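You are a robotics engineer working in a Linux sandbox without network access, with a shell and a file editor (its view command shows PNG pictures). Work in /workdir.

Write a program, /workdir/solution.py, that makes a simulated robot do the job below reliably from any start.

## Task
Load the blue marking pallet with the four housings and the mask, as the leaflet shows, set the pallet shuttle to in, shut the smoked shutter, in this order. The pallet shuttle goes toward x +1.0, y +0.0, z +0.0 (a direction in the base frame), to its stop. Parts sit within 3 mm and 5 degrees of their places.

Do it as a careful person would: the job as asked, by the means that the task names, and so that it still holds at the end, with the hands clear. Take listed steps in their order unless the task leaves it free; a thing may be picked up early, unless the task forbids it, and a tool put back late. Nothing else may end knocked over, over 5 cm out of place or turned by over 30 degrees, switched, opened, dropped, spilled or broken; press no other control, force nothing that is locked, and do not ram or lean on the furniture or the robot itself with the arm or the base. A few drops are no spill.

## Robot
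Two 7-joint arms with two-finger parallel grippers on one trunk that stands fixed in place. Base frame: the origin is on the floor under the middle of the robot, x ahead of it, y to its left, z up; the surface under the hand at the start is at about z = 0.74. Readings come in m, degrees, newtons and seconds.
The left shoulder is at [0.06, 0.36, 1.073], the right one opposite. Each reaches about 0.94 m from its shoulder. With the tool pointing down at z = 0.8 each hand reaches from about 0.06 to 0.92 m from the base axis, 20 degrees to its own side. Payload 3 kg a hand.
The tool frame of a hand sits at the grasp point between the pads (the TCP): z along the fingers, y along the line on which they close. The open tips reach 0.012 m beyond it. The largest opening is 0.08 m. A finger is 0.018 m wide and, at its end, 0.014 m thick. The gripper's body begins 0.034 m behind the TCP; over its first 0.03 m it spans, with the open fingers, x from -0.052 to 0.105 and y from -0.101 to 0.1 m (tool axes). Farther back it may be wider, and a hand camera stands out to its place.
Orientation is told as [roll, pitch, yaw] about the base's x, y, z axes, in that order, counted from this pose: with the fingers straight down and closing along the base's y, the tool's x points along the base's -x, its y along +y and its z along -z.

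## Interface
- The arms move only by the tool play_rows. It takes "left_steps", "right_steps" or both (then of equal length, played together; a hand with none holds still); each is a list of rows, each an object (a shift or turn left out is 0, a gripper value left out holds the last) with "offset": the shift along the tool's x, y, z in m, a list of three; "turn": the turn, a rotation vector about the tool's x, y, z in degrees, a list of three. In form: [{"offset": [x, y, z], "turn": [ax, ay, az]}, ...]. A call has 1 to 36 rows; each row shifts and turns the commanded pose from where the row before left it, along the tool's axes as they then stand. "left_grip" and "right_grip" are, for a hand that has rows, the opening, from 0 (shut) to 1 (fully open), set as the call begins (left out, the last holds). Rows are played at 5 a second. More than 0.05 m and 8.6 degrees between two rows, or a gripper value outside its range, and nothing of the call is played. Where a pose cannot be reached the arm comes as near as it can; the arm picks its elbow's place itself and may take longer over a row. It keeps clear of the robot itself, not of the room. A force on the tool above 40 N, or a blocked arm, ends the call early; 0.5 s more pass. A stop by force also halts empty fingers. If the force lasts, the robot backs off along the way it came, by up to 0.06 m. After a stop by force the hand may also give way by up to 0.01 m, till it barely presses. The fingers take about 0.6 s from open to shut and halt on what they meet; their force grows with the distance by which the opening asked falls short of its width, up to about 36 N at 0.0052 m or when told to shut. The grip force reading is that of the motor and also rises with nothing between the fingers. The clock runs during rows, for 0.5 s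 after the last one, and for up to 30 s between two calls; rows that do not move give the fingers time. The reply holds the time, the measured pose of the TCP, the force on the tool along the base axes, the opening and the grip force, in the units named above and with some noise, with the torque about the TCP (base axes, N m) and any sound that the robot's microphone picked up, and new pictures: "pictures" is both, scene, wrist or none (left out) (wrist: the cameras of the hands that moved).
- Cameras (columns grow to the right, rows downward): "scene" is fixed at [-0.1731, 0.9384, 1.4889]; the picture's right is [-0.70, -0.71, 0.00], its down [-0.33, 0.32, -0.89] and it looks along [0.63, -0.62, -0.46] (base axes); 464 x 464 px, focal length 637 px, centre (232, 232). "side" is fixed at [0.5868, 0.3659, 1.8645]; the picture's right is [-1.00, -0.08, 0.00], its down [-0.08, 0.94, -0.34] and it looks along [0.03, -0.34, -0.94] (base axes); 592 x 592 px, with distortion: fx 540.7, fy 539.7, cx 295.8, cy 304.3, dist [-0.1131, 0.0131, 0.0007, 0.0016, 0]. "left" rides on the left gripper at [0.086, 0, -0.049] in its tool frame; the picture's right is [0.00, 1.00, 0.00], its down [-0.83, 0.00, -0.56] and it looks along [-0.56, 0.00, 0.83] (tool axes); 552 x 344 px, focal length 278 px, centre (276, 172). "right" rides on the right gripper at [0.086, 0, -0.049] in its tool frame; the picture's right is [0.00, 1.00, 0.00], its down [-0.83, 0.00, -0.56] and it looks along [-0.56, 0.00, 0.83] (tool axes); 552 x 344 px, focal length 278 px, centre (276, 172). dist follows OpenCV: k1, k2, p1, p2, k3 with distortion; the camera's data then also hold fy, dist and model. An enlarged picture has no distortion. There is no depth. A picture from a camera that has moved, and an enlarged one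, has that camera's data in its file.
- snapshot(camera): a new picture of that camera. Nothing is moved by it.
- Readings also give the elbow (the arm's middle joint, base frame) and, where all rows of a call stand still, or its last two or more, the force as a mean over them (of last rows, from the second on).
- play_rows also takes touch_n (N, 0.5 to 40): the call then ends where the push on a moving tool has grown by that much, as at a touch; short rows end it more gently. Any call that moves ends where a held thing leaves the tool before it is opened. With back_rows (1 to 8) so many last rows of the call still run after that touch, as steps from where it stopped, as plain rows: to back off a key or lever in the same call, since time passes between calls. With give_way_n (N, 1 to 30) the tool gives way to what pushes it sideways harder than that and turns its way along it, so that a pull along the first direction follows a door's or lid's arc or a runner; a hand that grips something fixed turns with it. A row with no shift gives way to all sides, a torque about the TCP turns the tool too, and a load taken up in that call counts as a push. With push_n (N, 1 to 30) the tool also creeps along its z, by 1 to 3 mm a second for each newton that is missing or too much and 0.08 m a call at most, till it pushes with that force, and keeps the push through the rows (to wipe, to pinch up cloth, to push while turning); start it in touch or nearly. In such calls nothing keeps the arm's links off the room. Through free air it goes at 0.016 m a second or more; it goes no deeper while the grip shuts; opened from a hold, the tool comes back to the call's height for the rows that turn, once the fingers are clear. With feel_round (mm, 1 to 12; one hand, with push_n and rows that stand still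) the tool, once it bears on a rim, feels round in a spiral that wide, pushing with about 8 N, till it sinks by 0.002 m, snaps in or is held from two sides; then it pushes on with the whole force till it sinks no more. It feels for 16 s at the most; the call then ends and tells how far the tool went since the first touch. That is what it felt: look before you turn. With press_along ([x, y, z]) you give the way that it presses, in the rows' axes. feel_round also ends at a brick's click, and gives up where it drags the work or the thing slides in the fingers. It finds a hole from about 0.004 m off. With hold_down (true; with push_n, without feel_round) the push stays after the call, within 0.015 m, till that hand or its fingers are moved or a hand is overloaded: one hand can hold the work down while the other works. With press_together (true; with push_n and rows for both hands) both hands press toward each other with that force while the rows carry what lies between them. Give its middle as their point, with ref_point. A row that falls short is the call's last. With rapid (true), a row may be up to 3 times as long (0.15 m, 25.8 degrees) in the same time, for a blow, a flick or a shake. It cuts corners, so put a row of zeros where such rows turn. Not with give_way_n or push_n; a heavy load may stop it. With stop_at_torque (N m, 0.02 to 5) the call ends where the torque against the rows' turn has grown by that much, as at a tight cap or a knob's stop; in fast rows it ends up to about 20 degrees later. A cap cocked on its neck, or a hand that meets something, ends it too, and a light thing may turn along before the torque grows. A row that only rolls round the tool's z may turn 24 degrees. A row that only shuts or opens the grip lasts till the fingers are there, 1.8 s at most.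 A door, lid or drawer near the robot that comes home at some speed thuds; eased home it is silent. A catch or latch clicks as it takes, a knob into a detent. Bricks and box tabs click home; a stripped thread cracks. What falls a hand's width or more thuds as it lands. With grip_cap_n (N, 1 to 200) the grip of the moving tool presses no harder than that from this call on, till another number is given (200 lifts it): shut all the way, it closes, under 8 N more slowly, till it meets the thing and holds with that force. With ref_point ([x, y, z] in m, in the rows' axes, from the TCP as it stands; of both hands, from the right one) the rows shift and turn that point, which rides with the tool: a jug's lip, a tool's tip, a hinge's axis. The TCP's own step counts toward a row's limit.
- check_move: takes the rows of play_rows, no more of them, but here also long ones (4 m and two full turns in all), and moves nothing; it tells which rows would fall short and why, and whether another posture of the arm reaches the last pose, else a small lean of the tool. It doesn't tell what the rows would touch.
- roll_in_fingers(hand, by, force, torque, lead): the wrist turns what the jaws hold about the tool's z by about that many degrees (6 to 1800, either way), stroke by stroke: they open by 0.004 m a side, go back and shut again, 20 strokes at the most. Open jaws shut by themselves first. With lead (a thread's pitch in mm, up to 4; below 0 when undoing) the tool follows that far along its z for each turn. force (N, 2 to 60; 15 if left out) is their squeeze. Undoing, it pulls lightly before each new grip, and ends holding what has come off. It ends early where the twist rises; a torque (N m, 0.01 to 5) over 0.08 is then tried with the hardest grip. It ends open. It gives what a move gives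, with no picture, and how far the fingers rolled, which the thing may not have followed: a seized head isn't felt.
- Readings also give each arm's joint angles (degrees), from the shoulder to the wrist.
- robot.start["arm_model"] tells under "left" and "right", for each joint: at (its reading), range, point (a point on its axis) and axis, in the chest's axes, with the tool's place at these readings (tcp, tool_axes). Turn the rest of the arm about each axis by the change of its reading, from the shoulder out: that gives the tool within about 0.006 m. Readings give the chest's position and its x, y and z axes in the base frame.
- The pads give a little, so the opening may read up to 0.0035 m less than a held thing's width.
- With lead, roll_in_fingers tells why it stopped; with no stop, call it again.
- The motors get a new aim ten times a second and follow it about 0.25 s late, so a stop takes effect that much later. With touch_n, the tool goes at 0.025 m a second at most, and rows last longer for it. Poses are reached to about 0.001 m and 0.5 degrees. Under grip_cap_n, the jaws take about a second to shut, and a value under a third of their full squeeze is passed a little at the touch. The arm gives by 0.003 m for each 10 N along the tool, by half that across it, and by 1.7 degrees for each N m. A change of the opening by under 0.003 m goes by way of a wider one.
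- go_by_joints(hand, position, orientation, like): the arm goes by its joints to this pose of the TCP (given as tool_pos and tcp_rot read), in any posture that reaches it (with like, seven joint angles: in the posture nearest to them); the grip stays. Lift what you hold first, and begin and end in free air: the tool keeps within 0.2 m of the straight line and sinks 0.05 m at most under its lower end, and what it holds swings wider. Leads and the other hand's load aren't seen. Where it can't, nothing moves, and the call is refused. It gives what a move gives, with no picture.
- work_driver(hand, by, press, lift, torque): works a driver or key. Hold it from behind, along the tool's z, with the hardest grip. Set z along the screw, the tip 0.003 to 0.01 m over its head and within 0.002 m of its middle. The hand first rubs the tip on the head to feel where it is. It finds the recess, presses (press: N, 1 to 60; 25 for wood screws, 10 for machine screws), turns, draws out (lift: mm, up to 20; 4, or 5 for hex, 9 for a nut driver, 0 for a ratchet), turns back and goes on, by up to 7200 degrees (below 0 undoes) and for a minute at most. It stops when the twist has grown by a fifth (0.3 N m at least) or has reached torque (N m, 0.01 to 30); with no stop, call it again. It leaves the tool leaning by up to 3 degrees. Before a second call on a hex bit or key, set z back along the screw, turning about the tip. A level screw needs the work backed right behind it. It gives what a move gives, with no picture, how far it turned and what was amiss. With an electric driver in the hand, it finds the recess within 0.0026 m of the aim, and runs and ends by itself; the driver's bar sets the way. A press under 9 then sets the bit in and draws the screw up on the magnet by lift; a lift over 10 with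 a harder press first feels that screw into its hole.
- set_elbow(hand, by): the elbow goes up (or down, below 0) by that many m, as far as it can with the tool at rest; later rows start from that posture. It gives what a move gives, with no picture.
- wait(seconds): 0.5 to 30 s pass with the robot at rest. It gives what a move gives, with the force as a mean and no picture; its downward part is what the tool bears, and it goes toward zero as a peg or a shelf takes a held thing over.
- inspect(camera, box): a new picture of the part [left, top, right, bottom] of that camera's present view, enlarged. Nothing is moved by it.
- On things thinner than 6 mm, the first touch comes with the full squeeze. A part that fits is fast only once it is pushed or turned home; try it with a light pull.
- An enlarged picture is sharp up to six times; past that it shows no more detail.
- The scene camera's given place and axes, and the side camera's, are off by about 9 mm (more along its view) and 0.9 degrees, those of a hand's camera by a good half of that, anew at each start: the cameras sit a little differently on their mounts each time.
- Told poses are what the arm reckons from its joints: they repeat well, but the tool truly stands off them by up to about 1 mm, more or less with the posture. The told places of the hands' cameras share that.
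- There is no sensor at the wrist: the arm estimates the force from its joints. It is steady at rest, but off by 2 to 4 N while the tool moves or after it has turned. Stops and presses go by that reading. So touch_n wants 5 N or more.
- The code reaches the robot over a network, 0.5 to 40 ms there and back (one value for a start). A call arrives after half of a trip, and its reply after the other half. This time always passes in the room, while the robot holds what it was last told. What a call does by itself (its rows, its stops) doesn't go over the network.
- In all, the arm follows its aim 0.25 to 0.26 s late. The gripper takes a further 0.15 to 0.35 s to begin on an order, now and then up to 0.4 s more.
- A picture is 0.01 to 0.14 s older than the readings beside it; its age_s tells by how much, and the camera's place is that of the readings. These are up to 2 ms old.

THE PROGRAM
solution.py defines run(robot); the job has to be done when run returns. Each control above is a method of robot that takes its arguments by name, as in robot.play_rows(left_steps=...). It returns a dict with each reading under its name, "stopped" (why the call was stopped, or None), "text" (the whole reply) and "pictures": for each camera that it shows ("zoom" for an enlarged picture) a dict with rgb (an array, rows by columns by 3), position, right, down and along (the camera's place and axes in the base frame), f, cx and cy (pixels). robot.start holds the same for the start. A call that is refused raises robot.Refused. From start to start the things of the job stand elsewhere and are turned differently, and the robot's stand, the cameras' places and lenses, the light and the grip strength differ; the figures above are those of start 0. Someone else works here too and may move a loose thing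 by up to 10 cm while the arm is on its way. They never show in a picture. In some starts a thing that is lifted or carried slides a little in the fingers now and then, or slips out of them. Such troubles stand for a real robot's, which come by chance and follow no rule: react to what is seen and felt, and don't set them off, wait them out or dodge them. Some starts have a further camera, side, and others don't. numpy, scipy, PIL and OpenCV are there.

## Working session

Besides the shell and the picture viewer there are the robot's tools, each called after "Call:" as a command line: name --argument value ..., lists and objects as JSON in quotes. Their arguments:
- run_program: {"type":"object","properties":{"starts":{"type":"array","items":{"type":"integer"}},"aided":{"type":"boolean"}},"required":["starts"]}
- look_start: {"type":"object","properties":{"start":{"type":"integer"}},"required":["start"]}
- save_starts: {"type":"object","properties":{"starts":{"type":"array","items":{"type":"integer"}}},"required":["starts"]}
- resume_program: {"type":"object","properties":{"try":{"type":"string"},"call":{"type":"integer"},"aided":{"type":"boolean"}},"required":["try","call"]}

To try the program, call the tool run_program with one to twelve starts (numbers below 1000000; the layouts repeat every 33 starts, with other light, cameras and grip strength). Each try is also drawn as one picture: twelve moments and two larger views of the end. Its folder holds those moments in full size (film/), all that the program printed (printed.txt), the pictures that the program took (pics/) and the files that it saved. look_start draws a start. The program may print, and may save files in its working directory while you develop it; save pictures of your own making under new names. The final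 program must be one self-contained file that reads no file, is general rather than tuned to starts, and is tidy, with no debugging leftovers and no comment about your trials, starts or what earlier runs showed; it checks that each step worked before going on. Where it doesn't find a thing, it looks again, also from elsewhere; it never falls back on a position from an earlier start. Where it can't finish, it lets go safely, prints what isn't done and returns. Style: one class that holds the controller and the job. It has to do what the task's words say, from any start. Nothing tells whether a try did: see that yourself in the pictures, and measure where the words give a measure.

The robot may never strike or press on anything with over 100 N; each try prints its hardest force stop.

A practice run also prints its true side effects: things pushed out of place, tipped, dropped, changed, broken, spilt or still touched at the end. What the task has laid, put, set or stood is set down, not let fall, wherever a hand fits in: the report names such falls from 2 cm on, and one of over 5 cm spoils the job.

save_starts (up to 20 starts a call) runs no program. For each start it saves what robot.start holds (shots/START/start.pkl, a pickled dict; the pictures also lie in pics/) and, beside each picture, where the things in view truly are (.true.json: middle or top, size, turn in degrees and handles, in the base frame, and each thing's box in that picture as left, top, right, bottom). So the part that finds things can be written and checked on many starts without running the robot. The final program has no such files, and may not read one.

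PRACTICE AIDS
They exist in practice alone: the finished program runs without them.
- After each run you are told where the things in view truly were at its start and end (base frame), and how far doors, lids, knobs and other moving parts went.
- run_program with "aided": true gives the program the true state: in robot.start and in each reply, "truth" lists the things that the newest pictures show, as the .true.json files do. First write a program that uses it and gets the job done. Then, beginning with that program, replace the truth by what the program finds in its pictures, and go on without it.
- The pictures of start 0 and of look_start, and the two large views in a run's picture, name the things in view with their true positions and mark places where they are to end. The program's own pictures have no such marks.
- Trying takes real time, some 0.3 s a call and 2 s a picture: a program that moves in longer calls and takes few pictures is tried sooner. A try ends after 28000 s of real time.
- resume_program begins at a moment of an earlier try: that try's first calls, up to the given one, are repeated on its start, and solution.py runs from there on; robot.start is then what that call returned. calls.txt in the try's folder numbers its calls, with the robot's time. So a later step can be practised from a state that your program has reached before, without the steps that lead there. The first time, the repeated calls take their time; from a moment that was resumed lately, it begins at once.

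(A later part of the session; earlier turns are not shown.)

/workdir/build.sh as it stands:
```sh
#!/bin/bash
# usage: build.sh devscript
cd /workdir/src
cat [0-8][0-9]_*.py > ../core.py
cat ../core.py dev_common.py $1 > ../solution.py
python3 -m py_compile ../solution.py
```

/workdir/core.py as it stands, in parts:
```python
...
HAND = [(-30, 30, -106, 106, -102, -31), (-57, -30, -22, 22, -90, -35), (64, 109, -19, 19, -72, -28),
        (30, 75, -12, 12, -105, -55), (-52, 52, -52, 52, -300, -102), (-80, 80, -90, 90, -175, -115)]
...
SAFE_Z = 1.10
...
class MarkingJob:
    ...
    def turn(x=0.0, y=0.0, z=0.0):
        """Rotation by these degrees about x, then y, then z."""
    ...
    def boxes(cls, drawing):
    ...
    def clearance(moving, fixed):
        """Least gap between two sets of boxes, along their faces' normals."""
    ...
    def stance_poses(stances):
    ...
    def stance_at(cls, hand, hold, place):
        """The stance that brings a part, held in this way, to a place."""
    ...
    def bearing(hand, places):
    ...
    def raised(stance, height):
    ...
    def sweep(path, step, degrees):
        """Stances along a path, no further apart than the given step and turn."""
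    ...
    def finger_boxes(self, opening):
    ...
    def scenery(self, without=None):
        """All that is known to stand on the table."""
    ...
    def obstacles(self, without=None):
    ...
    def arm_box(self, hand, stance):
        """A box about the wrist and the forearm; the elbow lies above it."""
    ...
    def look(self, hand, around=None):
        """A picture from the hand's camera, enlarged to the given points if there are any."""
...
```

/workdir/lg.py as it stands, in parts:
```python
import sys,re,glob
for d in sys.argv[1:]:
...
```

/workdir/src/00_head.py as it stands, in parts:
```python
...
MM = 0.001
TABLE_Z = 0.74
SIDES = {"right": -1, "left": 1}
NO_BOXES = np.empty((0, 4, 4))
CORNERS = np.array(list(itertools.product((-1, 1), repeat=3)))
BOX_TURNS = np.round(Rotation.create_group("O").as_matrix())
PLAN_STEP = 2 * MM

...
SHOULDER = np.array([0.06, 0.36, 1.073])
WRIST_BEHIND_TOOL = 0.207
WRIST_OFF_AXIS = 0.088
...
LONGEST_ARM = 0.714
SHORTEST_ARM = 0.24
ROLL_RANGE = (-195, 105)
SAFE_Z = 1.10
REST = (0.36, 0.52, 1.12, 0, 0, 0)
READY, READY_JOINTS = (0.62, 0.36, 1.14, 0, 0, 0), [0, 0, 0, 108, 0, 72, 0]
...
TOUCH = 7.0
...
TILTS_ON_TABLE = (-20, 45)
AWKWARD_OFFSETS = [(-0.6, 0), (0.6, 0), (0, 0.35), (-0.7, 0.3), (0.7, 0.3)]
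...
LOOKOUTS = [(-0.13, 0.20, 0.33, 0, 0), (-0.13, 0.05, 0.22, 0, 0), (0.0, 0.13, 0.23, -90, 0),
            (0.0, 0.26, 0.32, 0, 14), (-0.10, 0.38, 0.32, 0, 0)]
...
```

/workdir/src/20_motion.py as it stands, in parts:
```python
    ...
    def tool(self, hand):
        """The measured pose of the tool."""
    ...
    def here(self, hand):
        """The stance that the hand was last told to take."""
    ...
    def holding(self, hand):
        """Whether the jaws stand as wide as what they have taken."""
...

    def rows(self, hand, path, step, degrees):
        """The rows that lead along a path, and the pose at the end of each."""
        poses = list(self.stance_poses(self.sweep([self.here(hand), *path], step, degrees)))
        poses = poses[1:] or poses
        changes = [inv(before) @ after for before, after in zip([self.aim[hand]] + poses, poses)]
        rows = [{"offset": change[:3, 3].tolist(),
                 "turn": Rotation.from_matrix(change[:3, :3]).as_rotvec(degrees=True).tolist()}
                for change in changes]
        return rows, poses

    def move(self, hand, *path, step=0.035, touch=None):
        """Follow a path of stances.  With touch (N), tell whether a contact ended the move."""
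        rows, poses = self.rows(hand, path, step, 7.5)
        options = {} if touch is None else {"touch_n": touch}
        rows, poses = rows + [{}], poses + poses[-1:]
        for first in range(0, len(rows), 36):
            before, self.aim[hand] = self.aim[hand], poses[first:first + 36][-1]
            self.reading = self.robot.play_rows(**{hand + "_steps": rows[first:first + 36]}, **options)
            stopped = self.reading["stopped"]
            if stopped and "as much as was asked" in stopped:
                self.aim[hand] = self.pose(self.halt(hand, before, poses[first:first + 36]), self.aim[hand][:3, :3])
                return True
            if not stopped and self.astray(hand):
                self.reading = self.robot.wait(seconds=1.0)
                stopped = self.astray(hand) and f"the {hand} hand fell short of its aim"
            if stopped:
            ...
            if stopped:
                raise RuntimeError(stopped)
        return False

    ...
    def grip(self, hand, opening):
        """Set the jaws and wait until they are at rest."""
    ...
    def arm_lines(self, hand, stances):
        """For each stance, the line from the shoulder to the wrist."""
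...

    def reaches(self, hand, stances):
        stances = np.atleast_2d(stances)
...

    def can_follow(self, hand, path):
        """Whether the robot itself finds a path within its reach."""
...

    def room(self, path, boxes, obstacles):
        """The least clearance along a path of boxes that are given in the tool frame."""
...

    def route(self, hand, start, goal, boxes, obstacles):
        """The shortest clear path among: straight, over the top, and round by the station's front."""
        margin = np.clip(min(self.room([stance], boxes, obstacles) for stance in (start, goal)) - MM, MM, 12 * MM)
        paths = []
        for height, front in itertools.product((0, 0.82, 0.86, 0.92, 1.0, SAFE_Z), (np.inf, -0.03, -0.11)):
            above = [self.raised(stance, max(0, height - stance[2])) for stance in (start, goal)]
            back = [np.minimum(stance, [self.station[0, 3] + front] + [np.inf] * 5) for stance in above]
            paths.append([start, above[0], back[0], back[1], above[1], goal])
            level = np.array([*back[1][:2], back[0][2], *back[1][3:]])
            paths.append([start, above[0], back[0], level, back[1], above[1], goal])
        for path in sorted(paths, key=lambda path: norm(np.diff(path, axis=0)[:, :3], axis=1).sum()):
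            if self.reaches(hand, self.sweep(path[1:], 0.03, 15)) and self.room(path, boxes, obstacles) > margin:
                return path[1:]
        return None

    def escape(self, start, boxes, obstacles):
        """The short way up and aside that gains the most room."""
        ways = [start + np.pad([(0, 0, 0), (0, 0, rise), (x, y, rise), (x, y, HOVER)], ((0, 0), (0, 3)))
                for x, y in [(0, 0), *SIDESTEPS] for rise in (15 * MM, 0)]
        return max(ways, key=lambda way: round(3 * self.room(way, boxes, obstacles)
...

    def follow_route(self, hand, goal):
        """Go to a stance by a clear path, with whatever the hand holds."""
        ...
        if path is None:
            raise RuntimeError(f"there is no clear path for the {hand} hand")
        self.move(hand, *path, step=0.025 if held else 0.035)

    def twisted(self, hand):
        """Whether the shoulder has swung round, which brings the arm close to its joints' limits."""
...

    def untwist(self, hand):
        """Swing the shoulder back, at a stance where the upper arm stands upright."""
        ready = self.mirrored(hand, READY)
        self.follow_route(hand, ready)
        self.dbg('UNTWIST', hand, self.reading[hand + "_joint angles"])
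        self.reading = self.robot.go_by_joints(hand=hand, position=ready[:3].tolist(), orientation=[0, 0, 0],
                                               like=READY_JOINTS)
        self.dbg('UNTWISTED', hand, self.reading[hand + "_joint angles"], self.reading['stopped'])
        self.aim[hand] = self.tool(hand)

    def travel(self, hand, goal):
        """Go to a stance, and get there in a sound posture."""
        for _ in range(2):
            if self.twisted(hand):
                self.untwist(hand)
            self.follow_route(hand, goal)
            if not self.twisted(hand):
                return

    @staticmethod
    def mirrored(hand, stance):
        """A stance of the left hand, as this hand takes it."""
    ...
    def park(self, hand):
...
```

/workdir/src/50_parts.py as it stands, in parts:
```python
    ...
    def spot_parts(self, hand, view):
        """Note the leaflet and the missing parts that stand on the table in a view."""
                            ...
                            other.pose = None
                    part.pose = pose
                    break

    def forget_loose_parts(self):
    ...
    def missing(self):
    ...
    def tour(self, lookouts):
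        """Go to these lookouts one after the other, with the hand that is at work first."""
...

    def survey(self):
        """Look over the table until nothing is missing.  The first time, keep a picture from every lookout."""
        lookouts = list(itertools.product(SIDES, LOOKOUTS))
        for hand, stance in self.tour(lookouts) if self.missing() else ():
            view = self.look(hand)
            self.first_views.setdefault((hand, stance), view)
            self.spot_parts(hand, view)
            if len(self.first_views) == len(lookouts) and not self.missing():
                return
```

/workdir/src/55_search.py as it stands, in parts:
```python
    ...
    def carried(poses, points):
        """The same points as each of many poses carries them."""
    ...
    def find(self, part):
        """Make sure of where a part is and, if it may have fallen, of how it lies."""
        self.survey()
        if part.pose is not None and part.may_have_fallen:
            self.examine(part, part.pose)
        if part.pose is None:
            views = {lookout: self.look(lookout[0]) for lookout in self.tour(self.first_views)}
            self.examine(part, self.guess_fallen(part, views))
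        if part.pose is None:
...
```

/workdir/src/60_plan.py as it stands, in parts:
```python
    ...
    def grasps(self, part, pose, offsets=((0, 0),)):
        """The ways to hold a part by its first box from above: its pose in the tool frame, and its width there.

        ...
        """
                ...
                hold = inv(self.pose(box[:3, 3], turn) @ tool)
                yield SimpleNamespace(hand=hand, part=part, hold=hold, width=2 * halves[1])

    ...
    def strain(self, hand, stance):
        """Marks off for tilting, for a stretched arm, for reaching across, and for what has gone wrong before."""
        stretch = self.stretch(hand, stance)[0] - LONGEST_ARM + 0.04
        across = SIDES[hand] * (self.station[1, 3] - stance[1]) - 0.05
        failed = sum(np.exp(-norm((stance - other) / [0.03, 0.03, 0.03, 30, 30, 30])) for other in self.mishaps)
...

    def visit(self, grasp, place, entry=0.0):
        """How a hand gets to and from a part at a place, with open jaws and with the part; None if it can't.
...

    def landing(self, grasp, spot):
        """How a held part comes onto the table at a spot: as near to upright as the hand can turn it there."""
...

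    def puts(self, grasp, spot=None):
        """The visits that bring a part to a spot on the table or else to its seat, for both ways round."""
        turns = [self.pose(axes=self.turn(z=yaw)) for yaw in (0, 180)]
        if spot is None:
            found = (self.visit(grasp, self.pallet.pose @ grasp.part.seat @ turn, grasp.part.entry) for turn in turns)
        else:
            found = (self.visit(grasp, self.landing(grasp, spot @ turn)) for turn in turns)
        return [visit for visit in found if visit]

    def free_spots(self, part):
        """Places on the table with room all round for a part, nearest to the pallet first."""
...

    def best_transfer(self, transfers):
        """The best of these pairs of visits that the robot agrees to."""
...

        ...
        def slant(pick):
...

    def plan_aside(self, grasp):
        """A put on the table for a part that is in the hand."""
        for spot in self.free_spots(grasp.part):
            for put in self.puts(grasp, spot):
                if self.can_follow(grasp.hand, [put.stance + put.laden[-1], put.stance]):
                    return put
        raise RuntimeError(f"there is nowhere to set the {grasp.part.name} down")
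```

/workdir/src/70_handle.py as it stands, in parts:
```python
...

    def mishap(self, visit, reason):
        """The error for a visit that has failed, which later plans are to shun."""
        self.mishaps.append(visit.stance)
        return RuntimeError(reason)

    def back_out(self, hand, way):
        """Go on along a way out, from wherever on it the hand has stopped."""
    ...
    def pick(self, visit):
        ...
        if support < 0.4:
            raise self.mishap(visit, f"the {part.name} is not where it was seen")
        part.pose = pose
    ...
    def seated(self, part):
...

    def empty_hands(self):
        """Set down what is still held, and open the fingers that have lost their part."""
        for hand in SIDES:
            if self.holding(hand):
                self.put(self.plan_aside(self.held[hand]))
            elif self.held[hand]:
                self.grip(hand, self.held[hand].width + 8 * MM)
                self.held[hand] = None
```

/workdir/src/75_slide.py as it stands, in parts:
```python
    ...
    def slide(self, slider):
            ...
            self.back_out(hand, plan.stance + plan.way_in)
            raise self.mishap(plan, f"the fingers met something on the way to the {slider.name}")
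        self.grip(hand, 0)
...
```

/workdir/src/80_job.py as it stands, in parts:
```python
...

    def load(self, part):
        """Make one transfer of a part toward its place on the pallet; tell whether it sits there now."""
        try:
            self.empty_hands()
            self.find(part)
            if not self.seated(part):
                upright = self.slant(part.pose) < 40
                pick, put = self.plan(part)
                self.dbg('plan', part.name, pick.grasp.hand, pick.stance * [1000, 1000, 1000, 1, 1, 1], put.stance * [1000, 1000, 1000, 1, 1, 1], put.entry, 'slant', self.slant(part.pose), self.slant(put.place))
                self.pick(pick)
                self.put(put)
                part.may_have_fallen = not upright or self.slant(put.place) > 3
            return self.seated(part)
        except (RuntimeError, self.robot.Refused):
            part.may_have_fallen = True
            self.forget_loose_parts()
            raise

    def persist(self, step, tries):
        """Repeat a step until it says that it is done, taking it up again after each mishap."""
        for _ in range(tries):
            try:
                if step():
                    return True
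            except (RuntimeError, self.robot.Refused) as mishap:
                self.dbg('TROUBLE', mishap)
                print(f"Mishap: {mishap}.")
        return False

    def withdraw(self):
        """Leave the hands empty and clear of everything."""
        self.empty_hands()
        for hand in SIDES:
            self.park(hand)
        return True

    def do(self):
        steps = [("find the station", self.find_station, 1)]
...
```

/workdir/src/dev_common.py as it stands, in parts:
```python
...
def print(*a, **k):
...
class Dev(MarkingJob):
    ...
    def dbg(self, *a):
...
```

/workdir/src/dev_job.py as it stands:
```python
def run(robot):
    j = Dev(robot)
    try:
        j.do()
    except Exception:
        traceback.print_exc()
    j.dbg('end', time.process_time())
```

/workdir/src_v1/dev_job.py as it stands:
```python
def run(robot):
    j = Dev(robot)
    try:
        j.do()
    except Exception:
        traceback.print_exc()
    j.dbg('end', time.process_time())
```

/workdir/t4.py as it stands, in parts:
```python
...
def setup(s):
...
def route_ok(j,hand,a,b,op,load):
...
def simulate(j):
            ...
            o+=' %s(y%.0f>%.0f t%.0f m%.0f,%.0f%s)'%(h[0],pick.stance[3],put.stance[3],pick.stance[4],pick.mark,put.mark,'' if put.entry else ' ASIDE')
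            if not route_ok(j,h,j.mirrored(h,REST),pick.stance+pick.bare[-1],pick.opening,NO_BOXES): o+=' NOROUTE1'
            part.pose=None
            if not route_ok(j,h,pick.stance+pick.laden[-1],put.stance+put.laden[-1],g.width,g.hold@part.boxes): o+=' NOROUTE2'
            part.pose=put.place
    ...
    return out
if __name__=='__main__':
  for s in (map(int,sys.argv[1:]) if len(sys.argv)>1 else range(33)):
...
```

```bash
cd /workdir && cp -r src src_v2 && python3 - <<'E'
import re
def sub(f,a,b,n=1):
    s=open('src/'+f).read(); assert s.count(a)>=1,(f,a); open('src/'+f,'w').write(s.replace(a,b) if n==0 else s.replace(a,b,n))
def between(f,a,b,new):
    s=open('src/'+f).read(); i=s.index(a); k=s.index(b,i) if b else len(s); open('src/'+f,'w').write(s[:i]+new+s[k:])
sub('00_head.py','''WRIST_BEHIND_TOOL = 0.207''','''UPPER_ARM, FOREARM = 0.327, 0.393
WRIST_BEHIND_TOOL = 0.207''')
sub('00_head.py','''ROLL_RANGE = (-195, 105)''','''LEAST_BEND = -15
ROLL_RANGE = (-195, 105)''')
between('20_motion.py','    def reaches(','    def can_follow','''    def bend(self, hand, stances):
        """For each stance, by how many degrees the tool dips against the forearm."""
        lines, axes = self.arm_lines(hand, stances), self.stance_poses(stances)[:, :3, 2]
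        stretch = norm(lines, axis=1)
        forearm = (np.arcsin(lines[:, 2] / stretch)
                   - np.arccos((FOREARM ** 2 + stretch ** 2 - UPPER_ARM ** 2) / (2 * FOREARM * stretch)))
        outward = (axes[:, :2] * lines[:, :2]).sum(1) / norm(lines[:, :2], axis=1)
        return np.degrees(forearm - np.arctan2(axes[:, 2], outward))

    def reaches(self, hand, stances):
        stances = np.atleast_2d(stances)
        roll = SIDES[hand] * (stances[:, 3] - self.bearing(hand, stances))
        stretch = self.stretch(hand, stances)
        return (SHORTEST_ARM < stretch.min() and stretch.max() < LONGEST_ARM
                and ROLL_RANGE[0] < roll.min() and roll.max() < ROLL_RANGE[1]
                and self.bend(hand, stances).min() > LEAST_BEND)

''')
between('20_motion.py','    def twisted(','    @staticmethod\n    def mirrored','''    def untwist(self, hand):
        """Swing the shoulder back, at a stance where the upper arm stands upright."""
        ready = self.mirrored(hand, READY)
        self.follow_route(hand, ready)
        self.dbg('UNTWIST', hand, self.reading[hand + "_joint angles"])
        self.reading = self.robot.go_by_joints(hand=hand, position=ready[:3].tolist(), orientation=[0, 0, 0],
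                                               like=READY_JOINTS)
        self.dbg('UNTWISTED', hand, self.reading[hand + "_joint angles"], self.reading['stopped'])
        self.aim[hand] = self.tool(hand)

    def travel(self, hand, goal):
        """Go to a stance, and keep the arm from winding toward its joints' limits."""
        if abs(self.reading[hand + "_joint angles"][0]) > 110 and not self.held[hand]:
            self.untwist(hand)
        self.follow_route(hand, goal)
        if abs(self.reading[hand + "_joint angles"][2]) > 20:
            self.reading = self.robot.set_elbow(hand=hand, by=0.3)

''')
between('60_plan.py','    def landing(','    def puts(','''    def lowest_corner(self, part, pose):
        return min(self.carried(pose @ part.boxes, CORNERS).reshape(-1, 3), key=lambda corner: corner[2])

    def landing(self, grasp, spot=np.eye(4)):
        """How a held part comes onto the table at a spot: as near to upright as the hand can turn it there."""
        stance = self.stance_at(grasp.hand, grasp.hold, spot)
        place = self.stance_poses([*stance[:4], np.clip(stance[4], *TILTS_ON_TABLE), 0])[0] @ grasp.hold
        place[:2, 3] = spot[:2, 3]
        place[2, 3] += TABLE_Z - self.lowest_corner(grasp.part, place)[2]
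        return place

    def toppled(self, part, place):
        """How a part comes to lie once it is let go at a place on the table; None if it may tip either way."""
        leans = place[2, :3] / np.diag(part.boxes[0])[:3]
        _, second, first = np.argsort(np.abs(leans))
        if abs(leans[first]) < 1.3 * abs(leans[second]):
            return None
        up = place[:3, first] * np.sign(leans[first])
        axis, pivot = np.cross(up, [0, 0, 1]), self.lowest_corner(part, place)
        spin = Rotation.from_rotvec(axis / (norm(axis) + 1e-9) * np.arctan2(norm(axis), up[2])).as_matrix()
        return self.pose(pivot, spin) @ self.pose(-pivot) @ place

    def turns_left(self, grasp):
        """By how many quarter turns a part is still off the upright once it has been set down from a grasp."""
        pose = self.toppled(grasp.part, self.landing(grasp))
        return np.inf if pose is None else round(self.slant(pose) / 90)

''')
between('60_plan.py','    def best_transfer(','    def plan_aside','''    def leads_on(self, put, loading):
        """Whether a part can be taken again after a put on the table: by a loading grasp, or to turn it over."""
        part, turns = put.grasp.part, self.turns_left(put.grasp)
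        pose = self.toppled(part, put.place)
        if turns == 0:
            return any(self.visit(grasp, pose @ turn) for grasp in loading for turn in BOTH_WAYS)
        return any(self.turns_left(grasp) < turns and self.visit(grasp, pose) for grasp in self.grasps(part, pose))

    def best_transfer(self, transfers, loading=()):
        """The best of these pairs of visits that leads on and that the robot agrees to."""
        def mark(transfer):
            pick, put = transfer
            return min(pick.mark, put.mark) + (pick.mark + put.mark) / 2 - abs(pick.stance[3] - put.stance[3]) / 90
        for pick, put in sorted(transfers, key=mark, reverse=True)[:8]:
            path = [pick.stance + pick.bare[-1], pick.stance, put.stance + put.laden[-1], put.stance]
            if (put.entry or self.leads_on(put, loading)) and self.can_follow(pick.grasp.hand, path):
                return pick, put
        return None

    def plan(self, part):
        """A pick and a put: onto the pallet if one grasp serves for both, else to a better spot on the table."""
        picks = self.picks(part)
        direct = [(pick, put) for pick in picks for put in self.puts(pick.grasp)] if self.slant(part.pose) < 40 else []
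        transfer = self.best_transfer(direct) or self.plan_via_table(part, picks)
        transfer = transfer or self.plan_via_table(part, self.picks(part, AWKWARD_OFFSETS))
        if transfer is None:
            raise RuntimeError(f"no hand can bring the {part.name} to its place")
        return transfer

    def plan_via_table(self, part, picks):
        """A transfer to a spot on the table.  A part that lies wrong is turned over on the way, if it can be."""
        puts = [put for grasp in self.grasps(part, part.seat) for put in self.puts(grasp)] if picks else []
        loading = [put.grasp for put in sorted(puts, key=lambda put: -put.mark)[:8]]
        picks = sorted(picks, key=lambda pick: -pick.mark)
        for turns, hand in sorted(dict.fromkeys((self.turns_left(pick.grasp), pick.grasp.hand) for pick in picks),
                                  key=lambda kind: kind[0]):
            some = [pick for pick in picks if (self.turns_left(pick.grasp), pick.grasp.hand) == (turns, hand)][:6]
            for spot in self.free_spots(part) if turns < np.inf and loading else ():
                transfer = self.best_transfer([(pick, put) for pick in some for put in self.puts(pick.grasp, spot)],
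                                              loading)
                if transfer:
                    return transfer
        return None

''')
sub('60_plan.py','''        turns = [self.pose(axes=self.turn(z=yaw)) for yaw in (0, 180)]
        if spot is None:
            found = (self.visit(grasp, self.pallet.pose @ grasp.part.seat @ turn, grasp.part.entry) for turn in turns)
        else:
            found = (self.visit(grasp, self.landing(grasp, spot @ turn)) for turn in turns)
''','''        part = grasp.part
        if spot is None:
            found = (self.visit(grasp, self.pallet.pose @ part.seat @ turn, part.entry) for turn in BOTH_WAYS)
        else:
            found = (self.visit(grasp, self.landing(grasp, spot @ turn)) for turn in BOTH_WAYS)
''')
sub('00_head.py','PLAN_STEP =','BOTH_WAYS = [np.eye(4), np.diag([-1, -1, 1, 1])]\nPLAN_STEP =')
# job level
between('80_job.py','    def load(','    def do(','''    def load(self, part):
        """Make one transfer of a part toward its place on the pallet; tell whether it sits there now."""
        self.find(part)
        if not self.seated(part):
            upright = self.slant(part.pose) < 40
            pick, put = self.plan(part)
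            self.dbg('plan', part.name, pick.grasp.hand, pick.stance * [1000, 1000, 1000, 1, 1, 1], put.stance * [1000, 1000, 1000, 1, 1, 1], put.entry, 'slant', self.slant(part.pose), self.slant(put.place))
            self.pick(pick)
            self.put(put)
            part.may_have_fallen = not upright or self.slant(put.place) > 3
        return self.seated(part)

    def persist(self, step, tries):
        """Repeat a step until it says that it is done.  After a mishap, begin with empty hands and a fresh look."""
        shaken = False
        for _ in range(tries):
            try:
                if shaken:
                    self.empty_hands()
                    self.forget_loose_parts()
                    shaken = False
                if step():
                    return True
            except (RuntimeError, self.robot.Refused) as mishap:
                self.dbg('TROUBLE', mishap)
                print(f"Mishap: {mishap}.")
                shaken = True
        return False

    def withdraw(self):
        """Leave the hands empty and clear of everything."""
        self.empty_hands()
        for hand in SIDES:
            self.park(hand)
        return True

''')
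sub('70_handle.py','''        part.pose = pose
        stance = self.stance_at(hand, grasp.hold, pose)''','''        part.pose, part.may_have_fallen = pose, True
        stance = self.stance_at(hand, grasp.hold, pose)''')
between('70_handle.py','    def empty_hands(',None,'''    def empty_hands(self):
        """Set down what is still held, and open the fingers that have lost their part."""
        for hand in SIDES:
            put = self.holding(hand) and self.plan_aside(self.held[hand])
            if put:
                self.put(put)
            elif self.holding(hand):  # no spot is in reach: let it down onto what is below
                self.move(hand, self.raised(self.here(hand), TABLE_Z - self.here(hand)[2]), step=3 * MM, touch=TOUCH)
            if self.held[hand]:
                self.grip(hand, self.held[hand].width + 8 * MM)
                self.held[hand] = None
''')
between('60_plan.py','    def plan_aside',None,'''    def plan_aside(self, grasp):
        """A put on the table for a part that is in the hand, or None."""
        for spot in self.free_spots(grasp.part):
            for put in self.puts(grasp, spot):
                if put.mark > 0 and self.can_follow(grasp.hand, [put.stance + put.laden[-1], put.stance]):
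                    return put
        return None
''')
between('50_parts.py','    def survey(',None,'''    def survey(self):
        """Look over the table until nothing is missing, the first time from every lookout; gives the views."""
        lookouts, views = list(itertools.product(SIDES, LOOKOUTS)), {}
        for lookout in self.tour(lookouts) if self.missing() else ():
            views[lookout] = self.look(lookout[0])
            self.first_views.setdefault(lookout, views[lookout])
            self.spot_parts(lookout[0], views[lookout])
            if len(self.first_views) == len(lookouts) and not self.missing():
                break
        return views
''')
sub('55_search.py','''        self.survey()
''','''        views = self.survey()
''')
sub('55_search.py','''            views = {lookout: self.look(lookout[0]) for lookout in self.tour(self.first_views)}
''','''            for lookout in self.tour([lookout for lookout in self.first_views if lookout not in views]):
                views[lookout] = self.look(lookout[0])
''')
E
./build.sh dev_job.py; cat > mc.py <<'E'
# Monte Carlo of the planner: moved and fallen parts
from t4 import *
import sys
def rand_pose(j,part,rng,kind):
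    for _ in range(2000):
        if kind=='moved':
            a=rng.uniform(0,6.28); p=part.pose.copy(); p[:2,3]+=rng.uniform(0.03,0.1)*np.array([np.cos(a),np.sin(a)])
            p[:3,:3]=j.turn(z=rng.uniform(-30,30))@p[:3,:3]; need=0.01
        else:
            R=j.turn(z=rng.uniform(0,360))@[j.turn(x=90),j.turn(x=180),j.turn(y=90),np.eye(3)][rng.choice(4,p=[.5,.3,.05,.15])]
            t=rng.uniform(0,1); xy=part.pose[:2,3]*t+(1-t)*(j.pallet.pose@part.seat)[:2,3]+rng.normal(0,0.025,2)
            p=j.pose([*xy,0],R); p[2,3]=0.74-j.lowest_corner(part,p)[2]; need=0.0
            rel=xy-j.station[:2,3]
            if -0.103<rel[0]<0.272 and abs(rel[1])<0.123: p[2,3]+=0.0081
        if p[0,3]>j.station[0,3]-0.18 and j.clearance(p@part.boxes,j.scenery(without=part))>need: return p
def trial(s,seed,kind):
    rng=np.random.default_rng(seed); j=copy.deepcopy(J[s]); k=rng.integers(5 if kind=='moved' else 4); part=j.parts[k]
    if part.pose is None: return 'skip'
    for q in j.parts[:k]: q.pose=j.pallet.pose@q.seat
    part.pose=rand_pose(j,part,rng,kind); o='%s at %s sl%.0f:'%(part.colour,np.round((part.pose[:3,3]-j.station[:3,3])*1000),j.slant(part.pose))
    for n in range(6):
        try: pick,put=j.plan(part)
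        except RuntimeError: return 'FAIL '+o+' picks %d'%len(j.picks(part,[(0,0)]+AWKWARD_OFFSETS))
        g=pick.grasp; h=g.hand
        o+=' %s(t%.0f>%.0f %s)'%(h[0],pick.stance[4],put.stance[4],np.round((put.place[:2,3]-j.station[:2,3])*1000))
        if not route_ok(j,h,j.mirrored(h,REST),pick.stance+pick.bare[-1],pick.opening,NO_BOXES): o+=' NOROUTE1'
        part.pose=None
        if not route_ok(j,h,pick.stance+pick.laden[-1],put.stance+put.laden[-1],g.width,g.hold@part.boxes): o+=' NOROUTE2'
        if put.entry: return 'ok%d '%(n+1)+o
        part.pose=j.toppled(part,put.place)
        if j.slant(put.place)>3:
            part.pose[:2,3]+=rng.normal(0,0.003,2); part.pose[:3,:3]=j.turn(z=rng.normal(0,4))@part.pose[:3,:3]
    return 'LOOP '+o
import copy
if __name__=='__main__':
    kind,a,b=sys.argv[1],int(sys.argv[2]),int(sys.argv[3]); J={}
    for seed in range(a,b):
        s=seed%33
        if s not in J: J[s]=setup(s); J[s].robot=None
        t0=time.time(); r=trial(s,seed,kind); print(seed,s,'%.2f'%J[s].station[0,3],re.sub(r'\s+',' ',r).replace('.',''),'%.0fs'%(time.time()-t0),flush=True)
E
sed -i 's/^import sys$/import sys,re/' mc.py
export OMP_NUM_THREADS=1; (timeout 280 python3 mc.py fallen 0 60 > v/mc1.txt 2>&1 &) ; timeout 280 python3 t4.py > v/t4.txt 2>&1; grep -c . v/t4.txt; grep 'FAIL\|NOROUTE\|ASIDE' v/t4.txt | cut -c1-230; awk '{print $4}' v/mc1.txt | sort | uniq -c; grep -v ' ok[123] ' v/mc1.txt | cut -c1-200
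```

```text
33
3 0.43 red l(y-78>-90 t10 m15,12) | sil r(y46>90 t-0 m16,11) | bla l(y72>-180 t32 m12,10 ASIDE) l(y-90>-90 t-0 m13,11) | gol r(y106>90 t-10 m15,12) | gre l(y40>0 t-0 m16,16) 2s
16 0.43 red l(y-72>-0 t-20 m14,8 ASIDE) l(y-90>-90 t-10 m15,12) | sil r(y101>90 t-0 m16,11) | bla l(y-73>-90 t-0 m16,11) | gol r(y179>90 t-10 m15,12) | gre l(y-69>0 t-0 m16,16) 3s
19 0.43 red l(y-48>-90 t10 m15,12) | sil r(y137>90 t-0 m16,11) | bla l(y-19>-90 t20 m14,11) | gol r(y65>0 t-20 m14,6 ASIDE) r(y90>90 t10 m13,12) | gre l(y22>0 t-0 m16,16) 3s
21 0.54 red l(y-141>-90 t20 m9,10) | sil r(y92>90 t-0 m16,11) | bla l(y-4>-90 t-0 m16,11) | gol FAIL | gre l(y-45>0 t-0 m16,16) 2s
23 0.79 red l(y57>-90 t-10 m15,11) | sil r(y151>90 t10 m13,10 ASIDE) l(y-90>-90 t-20 m14,10) | bla l(y-52>-90 t-10 m15,15 ASIDE) r(y0>90 t-20 m6,5) | gol r(y24>90 t-20 m14,7) | gre l(y-3>0 t-10 m15,14) 2s
27 0.58 red l(y-15>-90 t-10 m15,12) | sil r(y174>180 t20 m8,6 ASIDE) l(y-90>-90 t-0 m13,11) | bla l(y-22>-90 t-0 m16,11) | gol r(y59>90 t-10 m15,12) | gre l(y-119>0 t-10 m15,15) 2s
28 0.64 red l(y-5>-90 t-10 m15,12) | sil r(y150>90 t-0 m16,11) | bla l(y-152>-180 t32 m5,10 ASIDE) l(y-90>-90 t-0 m13,11) | gol r(y20>90 t-10 m15,12) | gre l(y65>0 t-0 m16,16) 4s
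32 0.69 red l(y-45>-90 t10 m15,12) | sil r(y114>90 t20 m14,12 ASIDE) l(y-90>-90 t-20 m14,11) | bla l(y-159>-90 t-0 m16,11) | gol r(y115>90 t-10 m15,12) | gre l(y-6>0 t-0 m16,16) 2s
      1 FAIL
      5 ok1
     23 ok2
     14 ok3
      5 ok4
9 9 0.64 ok4 silver at [ 47 -171 -29] sl180: r(t10>-20 [-145 75]) l(t-10>45 [ 0 190]) l(t32>-20 [-145 75]) l(t0>-0 [ 0 17]) 3s
12 12 0.69 FAIL black at [ 68 -9 -20] sl90: picks 0 1s
25 25 0.69 ok4 black at [ 30 157 -28] sl90: l(t20>45 [-145 -75]) r(t20>45 [-145 75]) l(t32>-20 [-145 75]) l(t0>-0 [ 0 -17]) 3s
32 32 0.69 ok4 gold at [ 7 -156 -28] sl90: r(t10>-20 [-145 75]) l(t-0>-20 [-145 75]) l(t-10>45 [-145 -75]) r(t-10>-10 [ 0 -48]) 2s
33 0 0.69 ok4 gold at [ 15 -119 -21] sl180: l(t10>-20 [-145 75]) l(t-10>45 [ 0 190]) l(t32>-20 [-145 75]) l(t10>10 [ 0 -48]) 2s
38 5 0.54 ok4 red at [ -1 151 -29] sl180: l(t10>-20 [-145 75]) l(t-10>45 [ 0 190]) l(t32>-20 [-145 75]) l(t-10>-10 [ 0 48]) 2s
```

```bash
cd /workdir && pgrep -af mc.py; wc -l v/mc1.txt; tail -3 v/mc1.txt | cut -c1-200; export OMP_NUM_THREADS=1; (timeout 400 python3 mc.py fallen 60 200 > v/mc2.txt 2>&1 &) ; timeout 400 python3 mc.py moved 0 200 > v/mc3.txt 2>&1; sleep 20; for f in v/mc2.txt v/mc3.txt; do awk '{print $4}' $f | sort | uniq -c | tr '\n' ' '; echo; grep 'FAIL\|LOOP\|NOROUTE\|Error\|ok[56]' $f | cut -c1-170; done
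```

```text
60 v/mc1.txt
57 24 0.64 ok1 red at [-154 -52 -29] sl0: l(t10>10 [ 0 48]) 0s
58 25 0.69 ok2 black at [ 34 194 -28] sl90: l(t32>-20 [-145 75]) l(t0>-0 [ 0 -17]) 1s
59 26 0.64 ok1 gold at [ 7 -229 -29] sl0: r(t-10>-10 [ 0 -48]) 0s
      8        1 ',r).replace('.',''),'%.0fs'%(time.time()-t0),flush=True)       2 1101,       1 1110,       1 1118,       1 1133,       1 22,       1 40,       1 977,       1 BOX_TURNS[(pose[:3,       3 FAIL       1 call       1 is       2 ok1      10 ok2      11 ok3       1 or       1 put)       1 self.leads_on(put,       2 turns 
67 1 0.69 FAIL gold at [ 59 -97 -21] sl180: picks 0 0s
76 10 0.73 ok3 black at [ 68 116 -21] sl180: l(t45>-20 [ 0 190]) NOROUTE2 l(t32>-20 [-145 75]) l(t0>-0 [ 0 -17]) 1s
78 12 0.69 FAIL black at [148 154 -29] sl180: picks 0 0s
82 16 0.43 ok2 black at [-96 172 -28] sl90: l(t32>-20 [-145 75]) NOROUTE1 l(t0>-0 [ 0 -17]) 1s
84 18 0.58 FAIL black at [178 150 -29] sl180: picks 0 0s
TypeError: 'NoneType' object is not subscriptable
      6 FAIL     177 ok1      17 ok2 
12 12 0.69 FAIL gold at [ 100 -205 -29] sl0: picks 0 0s
40 7 0.64 ok1 black at [-176 45 -29] sl0: l(t20>20 [ 0 -17]) NOROUTE2 0s
56 23 0.79 FAIL silver at [ 140 -195 -29] sl0: picks 0 0s
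132 0 0.69 FAIL grey at [212 212 -40] sl0: picks 0 0s
150 18 0.58 FAIL black at [249 170 -29] sl0: picks 0 0s
168 3 0.43 FAIL silver at [ 146 -172 -29] sl0: picks 0 1s
179 14 0.64 FAIL grey at [285 189 -40] sl0: picks 0 0s
```

```bash
cd /workdir && tail -22 v/mc2.txt | cut -c1-170; python3 - <<'E'
import sys; sys.path.insert(0,'/workdir')
from t4 import *
for s in (0,3,12,14,18,23):
    j=setup(s); print(s,j.station[:2,3],[(p.colour,np.round((p.pose[:2,3]-j.station[:2,3])*1000).tolist()) for p in j.parts if p.pose is not None])
E
```

```text
                      ~~~~~^^^^^^^^^^^^^
  File "/workdir/mc.py", line 22, in trial
    try: pick,put=j.plan(part)
                  ~~~~~~^^^^^^
  File "/workdir/core.py", line 1118, in plan
    transfer = self.best_transfer(direct) or self.plan_via_table(part, picks)
                                             ~~~~~~~~~~~~~~~~~~~^^^^^^^^^^^^^
  File "/workdir/core.py", line 1133, in plan_via_table
    transfer = self.best_transfer([(pick, put) for pick in some for put in self.puts(pick.grasp, spot)],
                                  loading)
  File "/workdir/core.py", line 1110, in best_transfer
    if (put.entry or self.leads_on(put, loading)) and self.can_follow(pick.grasp.hand, path):
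                     ~~~~~~~~~~~~~^^^^^^^^^^^^^^
  File "/workdir/core.py", line 1101, in leads_on
    return any(self.turns_left(grasp) < turns and self.visit(grasp, pose) for grasp in self.grasps(part, pose))
  File "/workdir/core.py", line 1101, in <genexpr>
    return any(self.turns_left(grasp) < turns and self.visit(grasp, pose) for grasp in self.grasps(part, pose))
                                                                                       ~~~~~~~~~~~^^^^^^^^^^^^
  File "/workdir/core.py", line 977, in grasps
    for turn in BOX_TURNS[(pose[:3, :3] @ BOX_TURNS)[:, 2, 2] > 0.6]:
                           ~~~~^^^^^^^^
TypeError: 'NoneType' object is not subscriptable
0 [0.69 0.09] [('red', [-142.0, 260.0]), ('silver', [-63.0, -250.0]), ('black', [-154.0, 127.0]), ('gold', [40.0, -264.0]), ('grey', [175.0, 274.0])]
3 [ 0.43 -0.01] [('red', [-123.0, 165.0]), ('silver', [61.0, -193.0]), ('black', [279.0, 209.0]), ('gold', [-2.0, -220.0]), ('grey', [61.0, 363.0])]
12 [0.69 0.04] [('red', [-50.0, 230.0]), ('silver', [-142.0, -190.0]), ('black', [155.0, 198.0]), ('gold', [59.0, -191.0]), ('grey', [-26.0, 380.0])]
14 [ 0.64 -0.01] [('red', [-60.0, 229.0]), ('silver', [-114.0, -221.0]), ('black', [-116.0, 161.0]), ('gold', [-39.0, -204.0]), ('grey', [195.0, 225.0])]
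18 [0.58 0.04] [('red', [73.0, 179.0]), ('silver', [35.0, -188.0]), ('black', [172.0, 206.0]), ('gold', [-109.0, -180.0]), ('grey', [24.0, 277.0])]
23 [0.79 0.04] [('red', [38.0, 356.0]), ('silver', [42.0, -205.0]), ('black', [-11.0, 208.0]), ('gold', [-42.0, -198.0]), ('grey', [-99.0, 220.0])]
```

```bash
cd /workdir && python3 - <<'E'
def sub(f,a,b,n=1):
    s=open('src/'+f).read(); assert s.count(a)>=1,(f,a); open('src/'+f,'w').write(s.replace(a,b) if n==0 else s.replace(a,b,n))
def between(f,a,b,new):
    s=open('src/'+f).read(); i=s.index(a); k=s.index(b,i) if b else len(s); open('src/'+f,'w').write(s[:i]+new+s[k:])
sub('60_plan.py','hold=hold, width=2 * halves[1])','hold=hold, tilt=tilt, width=2 * halves[1])')
between('60_plan.py','    def landing(','    def toppled(','')
between('60_plan.py','    def turns_left(','    def puts(','''    def turns_left(self, part, place):
        """By how many quarter turns a part ends off the upright once it is let go at a place on the table."""
        pose = self.toppled(part, place)
        return np.inf if pose is None else round(self.slant(pose) / 90)

    def landing(self, grasp, spot=np.eye(4)):
        """Where to let go of a part at a spot on the table: tipped toward the upright if that helps, else flat."""
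        stance = self.stance_at(grasp.hand, grasp.hold, spot)
        tilts = np.clip([stance[4], grasp.tilt], *TILTS_ON_TABLE)
        places = self.stance_poses([(*stance[:4], tilt, 0) for tilt in tilts]) @ grasp.hold
        place = min(places, key=lambda place: (self.turns_left(grasp.part, place), -np.abs(place[2, :3]).max()))
        place[:2, 3] = spot[:2, 3]
        place[2, 3] += TABLE_Z - self.lowest_corner(grasp.part, place)[2]
        return place

''')
between('60_plan.py','    def leads_on(','    def best_transfer(','''    def leads_on(self, put, loading):
        """Whether a part can be taken again after a put on the table: by a loading grasp, or to turn it over."""
        part = put.grasp.part
        pose, turns = self.toppled(part, put.place), self.turns_left(part, put.place)
        if turns == 0:
            return any(self.visit(grasp, pose @ turn) for grasp in loading for turn in BOTH_WAYS)
        return turns < np.inf and any(self.turns_left(part, self.landing(grasp)) < turns and self.visit(grasp, pose)
                                      for grasp in self.grasps(part, pose))

''')
between('60_plan.py','    def plan_via_table(','    def plan_aside(','''    def plan_via_table(self, part, picks):
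        """A transfer to a spot on the table.  A part that lies wrong is turned over on the way, if it can be."""
        puts = [put for grasp in self.grasps(part, part.seat) for put in self.puts(grasp)] if picks else []
        loading = [put.grasp for put in sorted(puts, key=lambda put: -put.mark)[:8]]
        groups = {}
        for pick in sorted(picks, key=lambda pick: -pick.mark) if loading else ():
            groups.setdefault((self.turns_left(part, self.landing(pick.grasp)), pick.grasp.hand), []).append(pick)
        for kind, spot in itertools.product(sorted(groups, key=lambda kind: kind[0]), self.free_spots(part)):
            transfers = [(pick, put) for pick in groups[kind][:6] for put in self.puts(pick.grasp, spot)]
            transfer = self.best_transfer(transfers, loading)
            if transfer:
                return transfer
        return None

''')
E
./build.sh dev_job.py; cat > mc2.py <<'E'
from mc import *
import mc,collections
def why(s,seed,kind):
    rng=np.random.default_rng(seed); j=setup(s); k=rng.integers(5 if kind=='moved' else 4); part=j.parts[k]
    for q in j.parts[:k]: q.pose=j.pallet.pose@q.seat
    part.pose=rand_pose(j,part,rng,kind); ob=j.obstacles(without=part); res=[]
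    core.TILTS=(0,-10,10,-20,20,-27,-32,32,45,52)
    for g in j.grasps(part,part.pose,[(0,0)]+AWKWARD_OFFSETS):
        st=j.stance_at(g.hand,g.hold,part.pose); B=np.concatenate([j.boxes(HAND),j.finger_boxes(g.width+.008)])
        P=j.stance_poses(st)[0]; C=np.array([[j.clearance(P@b,o[None]) for o in ob] for b in B]); a,b=np.unravel_index(C.argmin(),C.shape)
        res.append((min(C.min()*1000,j.clearance(j.arm_box(g.hand,st),ob)*1000,(LONGEST_ARM-j.stretch(g.hand,st)[0])*1000),g.hand[0],round(st[3]),g.tilt,'room %.0f hand%d ob%d'%(C.min()*1000,a,b),'stretch %.0f'%(j.stretch(g.hand,st)[0]*1000),j.reaches(g.hand,st)))
    print(seed,part.name,np.round((part.pose[:3,3]-j.station[:3,3])*1000),len(ob))
    for r in sorted(res,reverse=True)[:2]: print('    %.0f'%r[0],*r[1:])
for seed in (12,56,132,150,168,179): why(seed%33,seed,'moved')
for seed in (12,67,78,84): why(seed%33,seed,'fallen')
E
OMP_NUM_THREADS=1 python3 mc2.py
```

```text
12 gold housing [ 100. -205.  -29.] 19
    4 r -119 45 room 4 hand0 ob18 stretch 594 False
    2 r -119 52 room 2 hand0 ob18 stretch 591 False
56 silver housing [ 140. -195.  -29.] 19
    -21 r 164 52 room -21 hand0 ob4 stretch 708 True
    -22 r 164 52 room -22 hand0 ob4 stretch 710 True
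132 mask [212. 212. -40.] 18
    12 l 123 45 room 12 hand1 ob0 stretch 698 False
    12 l 123 32 room 12 hand6 ob0 stretch 701 False
150 black housing [249. 170. -29.] 19
    -0 l -225 52 room -0 hand0 ob4 stretch 612 False
    -2 l -225 52 room -2 hand0 ob4 stretch 614 False
168 silver housing [ 146. -172.  -29.] 19
    -11 r 64 -32 room -11 hand0 ob18 stretch 417 True
    -11 l 64 -32 room -11 hand0 ob18 stretch 725 False
179 mask [285. 189. -40.] 18
    -13 l -205 52 room -13 hand0 ob4 stretch 699 True
    -13 l -205 52 room -13 hand0 ob4 stretch 701 True
12 black housing [ 68.  -9. -20.] 19
    -12 r -19 -20 room -12 hand2 ob14 stretch 666 True
    -12 l -19 -20 room -12 hand2 ob14 stretch 612 True
67 gold housing [ 59. -97. -21.] 19
    -8 l -224 32 room -8 hand0 ob4 stretch 639 True
    -8 l -224 32 room -8 hand0 ob4 stretch 638 True
78 black housing [148. 154. -29.] 19
    -22 l -31 -32 room -22 hand0 ob4 stretch 618 True
    -22 l -211 32 room -22 hand0 ob4 stretch 618 False
84 black housing [178. 150. -29.] 19
    -14 l 54 45 room -14 hand0 ob4 stretch 727 False
    -15 l 54 45 room -15 hand0 ob4 stretch 727 False
```

```bash
cd /workdir && python3 - <<'E'
def sub(f,a,b,n=1):
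    s=open('src/'+f).read(); assert s.count(a)>=1,(f,a); open('src/'+f,'w').write(s.replace(a,b) if n==0 else s.replace(a,b,n))
sub('70_handle.py','''    def mishap(self, visit, reason):
        """The error for a visit that has failed, which later plans are to shun."""
        self.mishaps.append(visit.stance)
        return RuntimeError(reason)

''','')
sub('70_handle.py','self.mishap(visit,','self.mishap(visit.stance,',0)
sub('75_slide.py','self.mishap(plan,','self.mishap(plan.stance,',0)
sub('20_motion.py','''    def rows(''','''    def mishap(self, stance, reason):
        """The error for something that has failed at a stance, which later plans are to shun."""
        self.mishaps.append(stance)
        return RuntimeError(reason)

    def rows(''')
sub('20_motion.py','raise RuntimeError(stopped)','raise self.mishap(path[-1], stopped)')
sub('20_motion.py','raise RuntimeError(f"there is no clear path','raise self.mishap(goal, f"there is no clear path')
E
./build.sh dev_job.py; cat > mc3.py <<'E'
import mc,t4
from mc import *
def route_ok(j,hand,a,b,op,load):
    B=np.concatenate([j.boxes(HAND),j.finger_boxes(op),load]); ob=j.obstacles()
    if j.route(hand,a,b,B,ob) is not None: return True
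    k=np.array([1e3,1e3,1e3,1,1,1]); print('  from',np.round(a*k),'to',np.round(b*k),'room',[round(j.room([x],B,ob)*1e3) for x in (a,b)])
    for h in (0,.86,.92,1.,1.1):
        P=[a,j.raised(a,max(0,h-a[2])),j.raised(b,max(0,h-b[2])),b]; S=j.sweep(P,.03,15); r=SIDES[hand]*(S[:,3]-j.bearing(hand,S))
        print('    ',h,'room %.0f'%(j.room(P,B,ob)*1e3),'stretch %.0f %.0f'%(j.stretch(hand,S).min()*1e3,j.stretch(hand,S).max()*1e3),'bend %.0f'%j.bend(hand,S).min(),'roll %.0f %.0f'%(r.min(),r.max()))
    return False
mc.route_ok=route_ok; mc.J={}
for seed,kind in ((82,'fallen'),(76,'fallen'),(40,'moved')):
    s=seed%33; mc.J[s]=setup(s); print(trial(s,seed,kind))
E
OMP_NUM_THREADS=1 python3 mc3.py
```

```text
  from [ 360.  520. 1120.    0.    0.    0.] to [ 336.  160.  809. -142.   32.    0.] room [312, 30]
     0 room 30 stretch 234 358 bend 16 roll -106 -28
     0.86 room 30 stretch 237 358 bend 16 roll -106 -28
     0.92 room 30 stretch 240 358 bend 16 roll -106 -28
     1.0 room 30 stretch 240 358 bend 16 roll -106 -28
     1.1 room 30 stretch 239 358 bend 16 roll -106 -28
ok2 black at [-96. 172. -28.] sl90: l(t32>-20 [-145.   75.]) NOROUTE1 l(t0>-0 [  0. -17.])
  from [804. 118. 818.  85.  45.   0.] to [735. 192. 814. -90. -20.   0.] room [7, 40]
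     0 room -32 stretch 595 734 bend nan roll -76 103
     0.86 room -31 stretch 592 733 bend nan roll -76 103
     0.92 room -15 stretch 593 735 bend nan roll -76 103
     1.0 room 7 stretch 594 746 bend nan roll -76 103
     1.1 room 7 stretch 594 771 bend nan roll -76 103
ok3 black at [ 68. 116. -21.] sl180: l(t45>-20 [  0. 190.]) NOROUTE2 l(t32>-20 [-145.   75.]) l(t0>-0 [  0. -17.])
  from [ 458.  135.  806. -171.   20.    0.] to [635.  57. 837. -90.  20.   0.] room [13, 14]
     0 room -7 stretch 332 600 bend 6 roll -142 -62
     0.86 room 6 stretch 321 600 bend 6 roll -142 -62
     0.92 room 2 stretch 318 602 bend 6 roll -142 -62
     1.0 room 2 stretch 319 615 bend 6 roll -142 -62
     1.1 room 2 stretch 318 644 bend 6 roll -142 -62
ok1 black at [-176.   45.  -29.] sl0: l(t20>20 [  0. -17.]) NOROUTE2/workdir/core.py:403: RuntimeWarning: invalid value encountered in arccos
  - np.arccos((FOREARM ** 2 + stretch ** 2 - UPPER_ARM ** 2) / (2 * FOREARM * stretch)))
```

```bash
cd /workdir && python3 - <<'E'
def sub(f,a,b,n=1):
    s=open('src/'+f).read(); assert s.count(a)>=1,(f,a); open('src/'+f,'w').write(s.replace(a,b) if n==0 else s.replace(a,b,n))
def between(f,a,b,new):
    s=open('src/'+f).read(); i=s.index(a); k=s.index(b,i) if b else len(s); open('src/'+f,'w').write(s[:i]+new+s[k:])
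between('20_motion.py','    def route(','    def escape(','''    def route(self, hand, start, goal, boxes, obstacles):
        """The shortest roomy path among: straight, over the top, and round by the station's front; or None."""
        margin = np.clip(min(self.room([stance], boxes, obstacles) for stance in (start, goal)) - MM, MM, 12 * MM)
        paths = []
        for height, front in itertools.product((0, 0.82, 0.86, 0.92, 1.0, SAFE_Z), (np.inf, -0.03, -0.11)):
            above = [self.raised(stance, max(0, height - stance[2])) for stance in (start, goal)]
            first, last = (np.minimum(stance, [self.station[0, 3] + front] + [np.inf] * 5) for stance in above)
            bends = [first, [*last[:2], first[2], *last[3:]], [*first[:3], *last[3:]], [*last[:3], *first[3:]]]
            paths += [np.array([start, above[0], first, bend, last, above[1], goal]) for bend in bends]
        best, best_room = None, 3 * MM
        for path in sorted(paths, key=lambda path: norm(np.diff(path, axis=0)[:, :3], axis=1).sum()):
            room = self.room(path, boxes, obstacles) if self.reaches(hand, self.sweep(path[1:], 0.03, 15)) else 0
            if room > margin:
                return path[1:]
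            if room > best_room:
                best, best_room = path[1:], room
        return best

''')
sub('60_plan.py','''        """Marks off for tilting, for a stretched arm, for reaching across, and for what has gone wrong before."""
        stretch = self.stretch(hand, stance)[0] - LONGEST_ARM + 0.04
''','''        """Marks off for tilting, for a stretched or folded arm, for reaching across, and for earlier mishaps."""
        stretch = self.stretch(hand, stance)[0]
        stretch = max(stretch - LONGEST_ARM, SHORTEST_ARM - stretch) + 0.04
''')
E
./build.sh dev_job.py; export OMP_NUM_THREADS=1; (timeout 500 python3 mc.py fallen 60 230 > v/mc2.txt 2>&1 &) ; timeout 500 python3 mc.py moved 0 300 > v/mc3.txt 2>&1; timeout 200 python3 t4.py > v/t4.txt 2>&1;  grep 'FAIL\|NOROUTE' v/t4.txt | cut -c1-200; for f in v/mc2.txt v/mc3.txt; do awk '{print $4}' $f | sort | uniq -c | tr '\n' ' '; echo; grep 'FAIL\|LOOP\|NOROUTE\|Error\|ok[56]' $f | cut -c1-170; done
```

```text
21 0.54 red l(y-141>-90 t20 m9,10) | sil r(y92>90 t-0 m16,11) | bla l(y-4>-90 t-0 m16,11) | gol FAIL | gre l(y-45>0 t-0 m16,16) 2s
     16 FAIL      15 ok1      50 ok2      50 ok3       6 ok4 
67 1 0.69 FAIL gold at [ 59 -97 -21] sl180: picks 0 1s
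78 12 0.69 FAIL black at [148 154 -29] sl180: picks 0 0s
82 16 0.43 ok2 black at [-96 172 -28] sl90: l(t32>-20 [-145 75]) NOROUTE1 l(t0>-0 [ 0 -17]) 1s
84 18 0.58 FAIL black at [178 150 -29] sl180: picks 0 0s
102 3 0.43 FAIL silver at [ 71 -117 -20] sl90: picks 0 1s
109 10 0.73 FAIL black at [ 39 119 -21] sl180: picks 0 0s
112 13 0.69 FAIL red at [ 57 93 -20] sl90: picks 0 0s
116 17 0.73 FAIL red at [-147 -29 -29] sl0: picks 0 2s
131 32 0.69 FAIL silver at [ 77 1 -21] sl180: picks 0 0s
135 3 0.43 FAIL silver at [ 128 -214 -29] sl0: picks 0 1s
136 4 0.54 FAIL gold at [ 57 -112 -20] sl90: picks 0 1s
148 16 0.43 FAIL red at [ 77 109 -21] sl180: picks 0 1s
150 18 0.58 FAIL black at [ 76 5 -20] sl90: picks 0 1s
176 11 0.73 FAIL red at [-155 -30 -29] sl0: picks 0 2s
177 12 0.69 FAIL black at [105 94 -21] sl180: picks 0 0s
184 19 0.43 FAIL silver at [ 69 10 -21] sl0: picks 0 1s
186 21 0.54 FAIL red at [ 53 122 -21] sl0: picks 0 1s
      7 FAIL     267 ok1      26 ok2 
12 12 0.69 FAIL gold at [ 100 -205 -29] sl0: picks 0 0s
56 23 0.79 FAIL silver at [ 140 -195 -29] sl0: picks 0 0s
132 0 0.69 FAIL grey at [212 212 -40] sl0: picks 0 0s
150 18 0.58 FAIL black at [249 170 -29] sl0: picks 0 0s
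168 3 0.43 FAIL silver at [ 146 -172 -29] sl0: picks 0 1s
179 14 0.64 FAIL grey at [285 189 -40] sl0: picks 0 0s
266 2 0.48 ok1 silver at [-140 -250 -29] sl0: r(t-0>-0 [ 0 17]) NOROUTE1 0s
276 12 0.69 FAIL gold at [ 107 -172 -29] sl0: picks 0 0s
280 16 0.43 ok1 silver at [ -62 -283 -29] sl0: r(t-0>-0 [ 0 17]) NOROUTE1 0s
```

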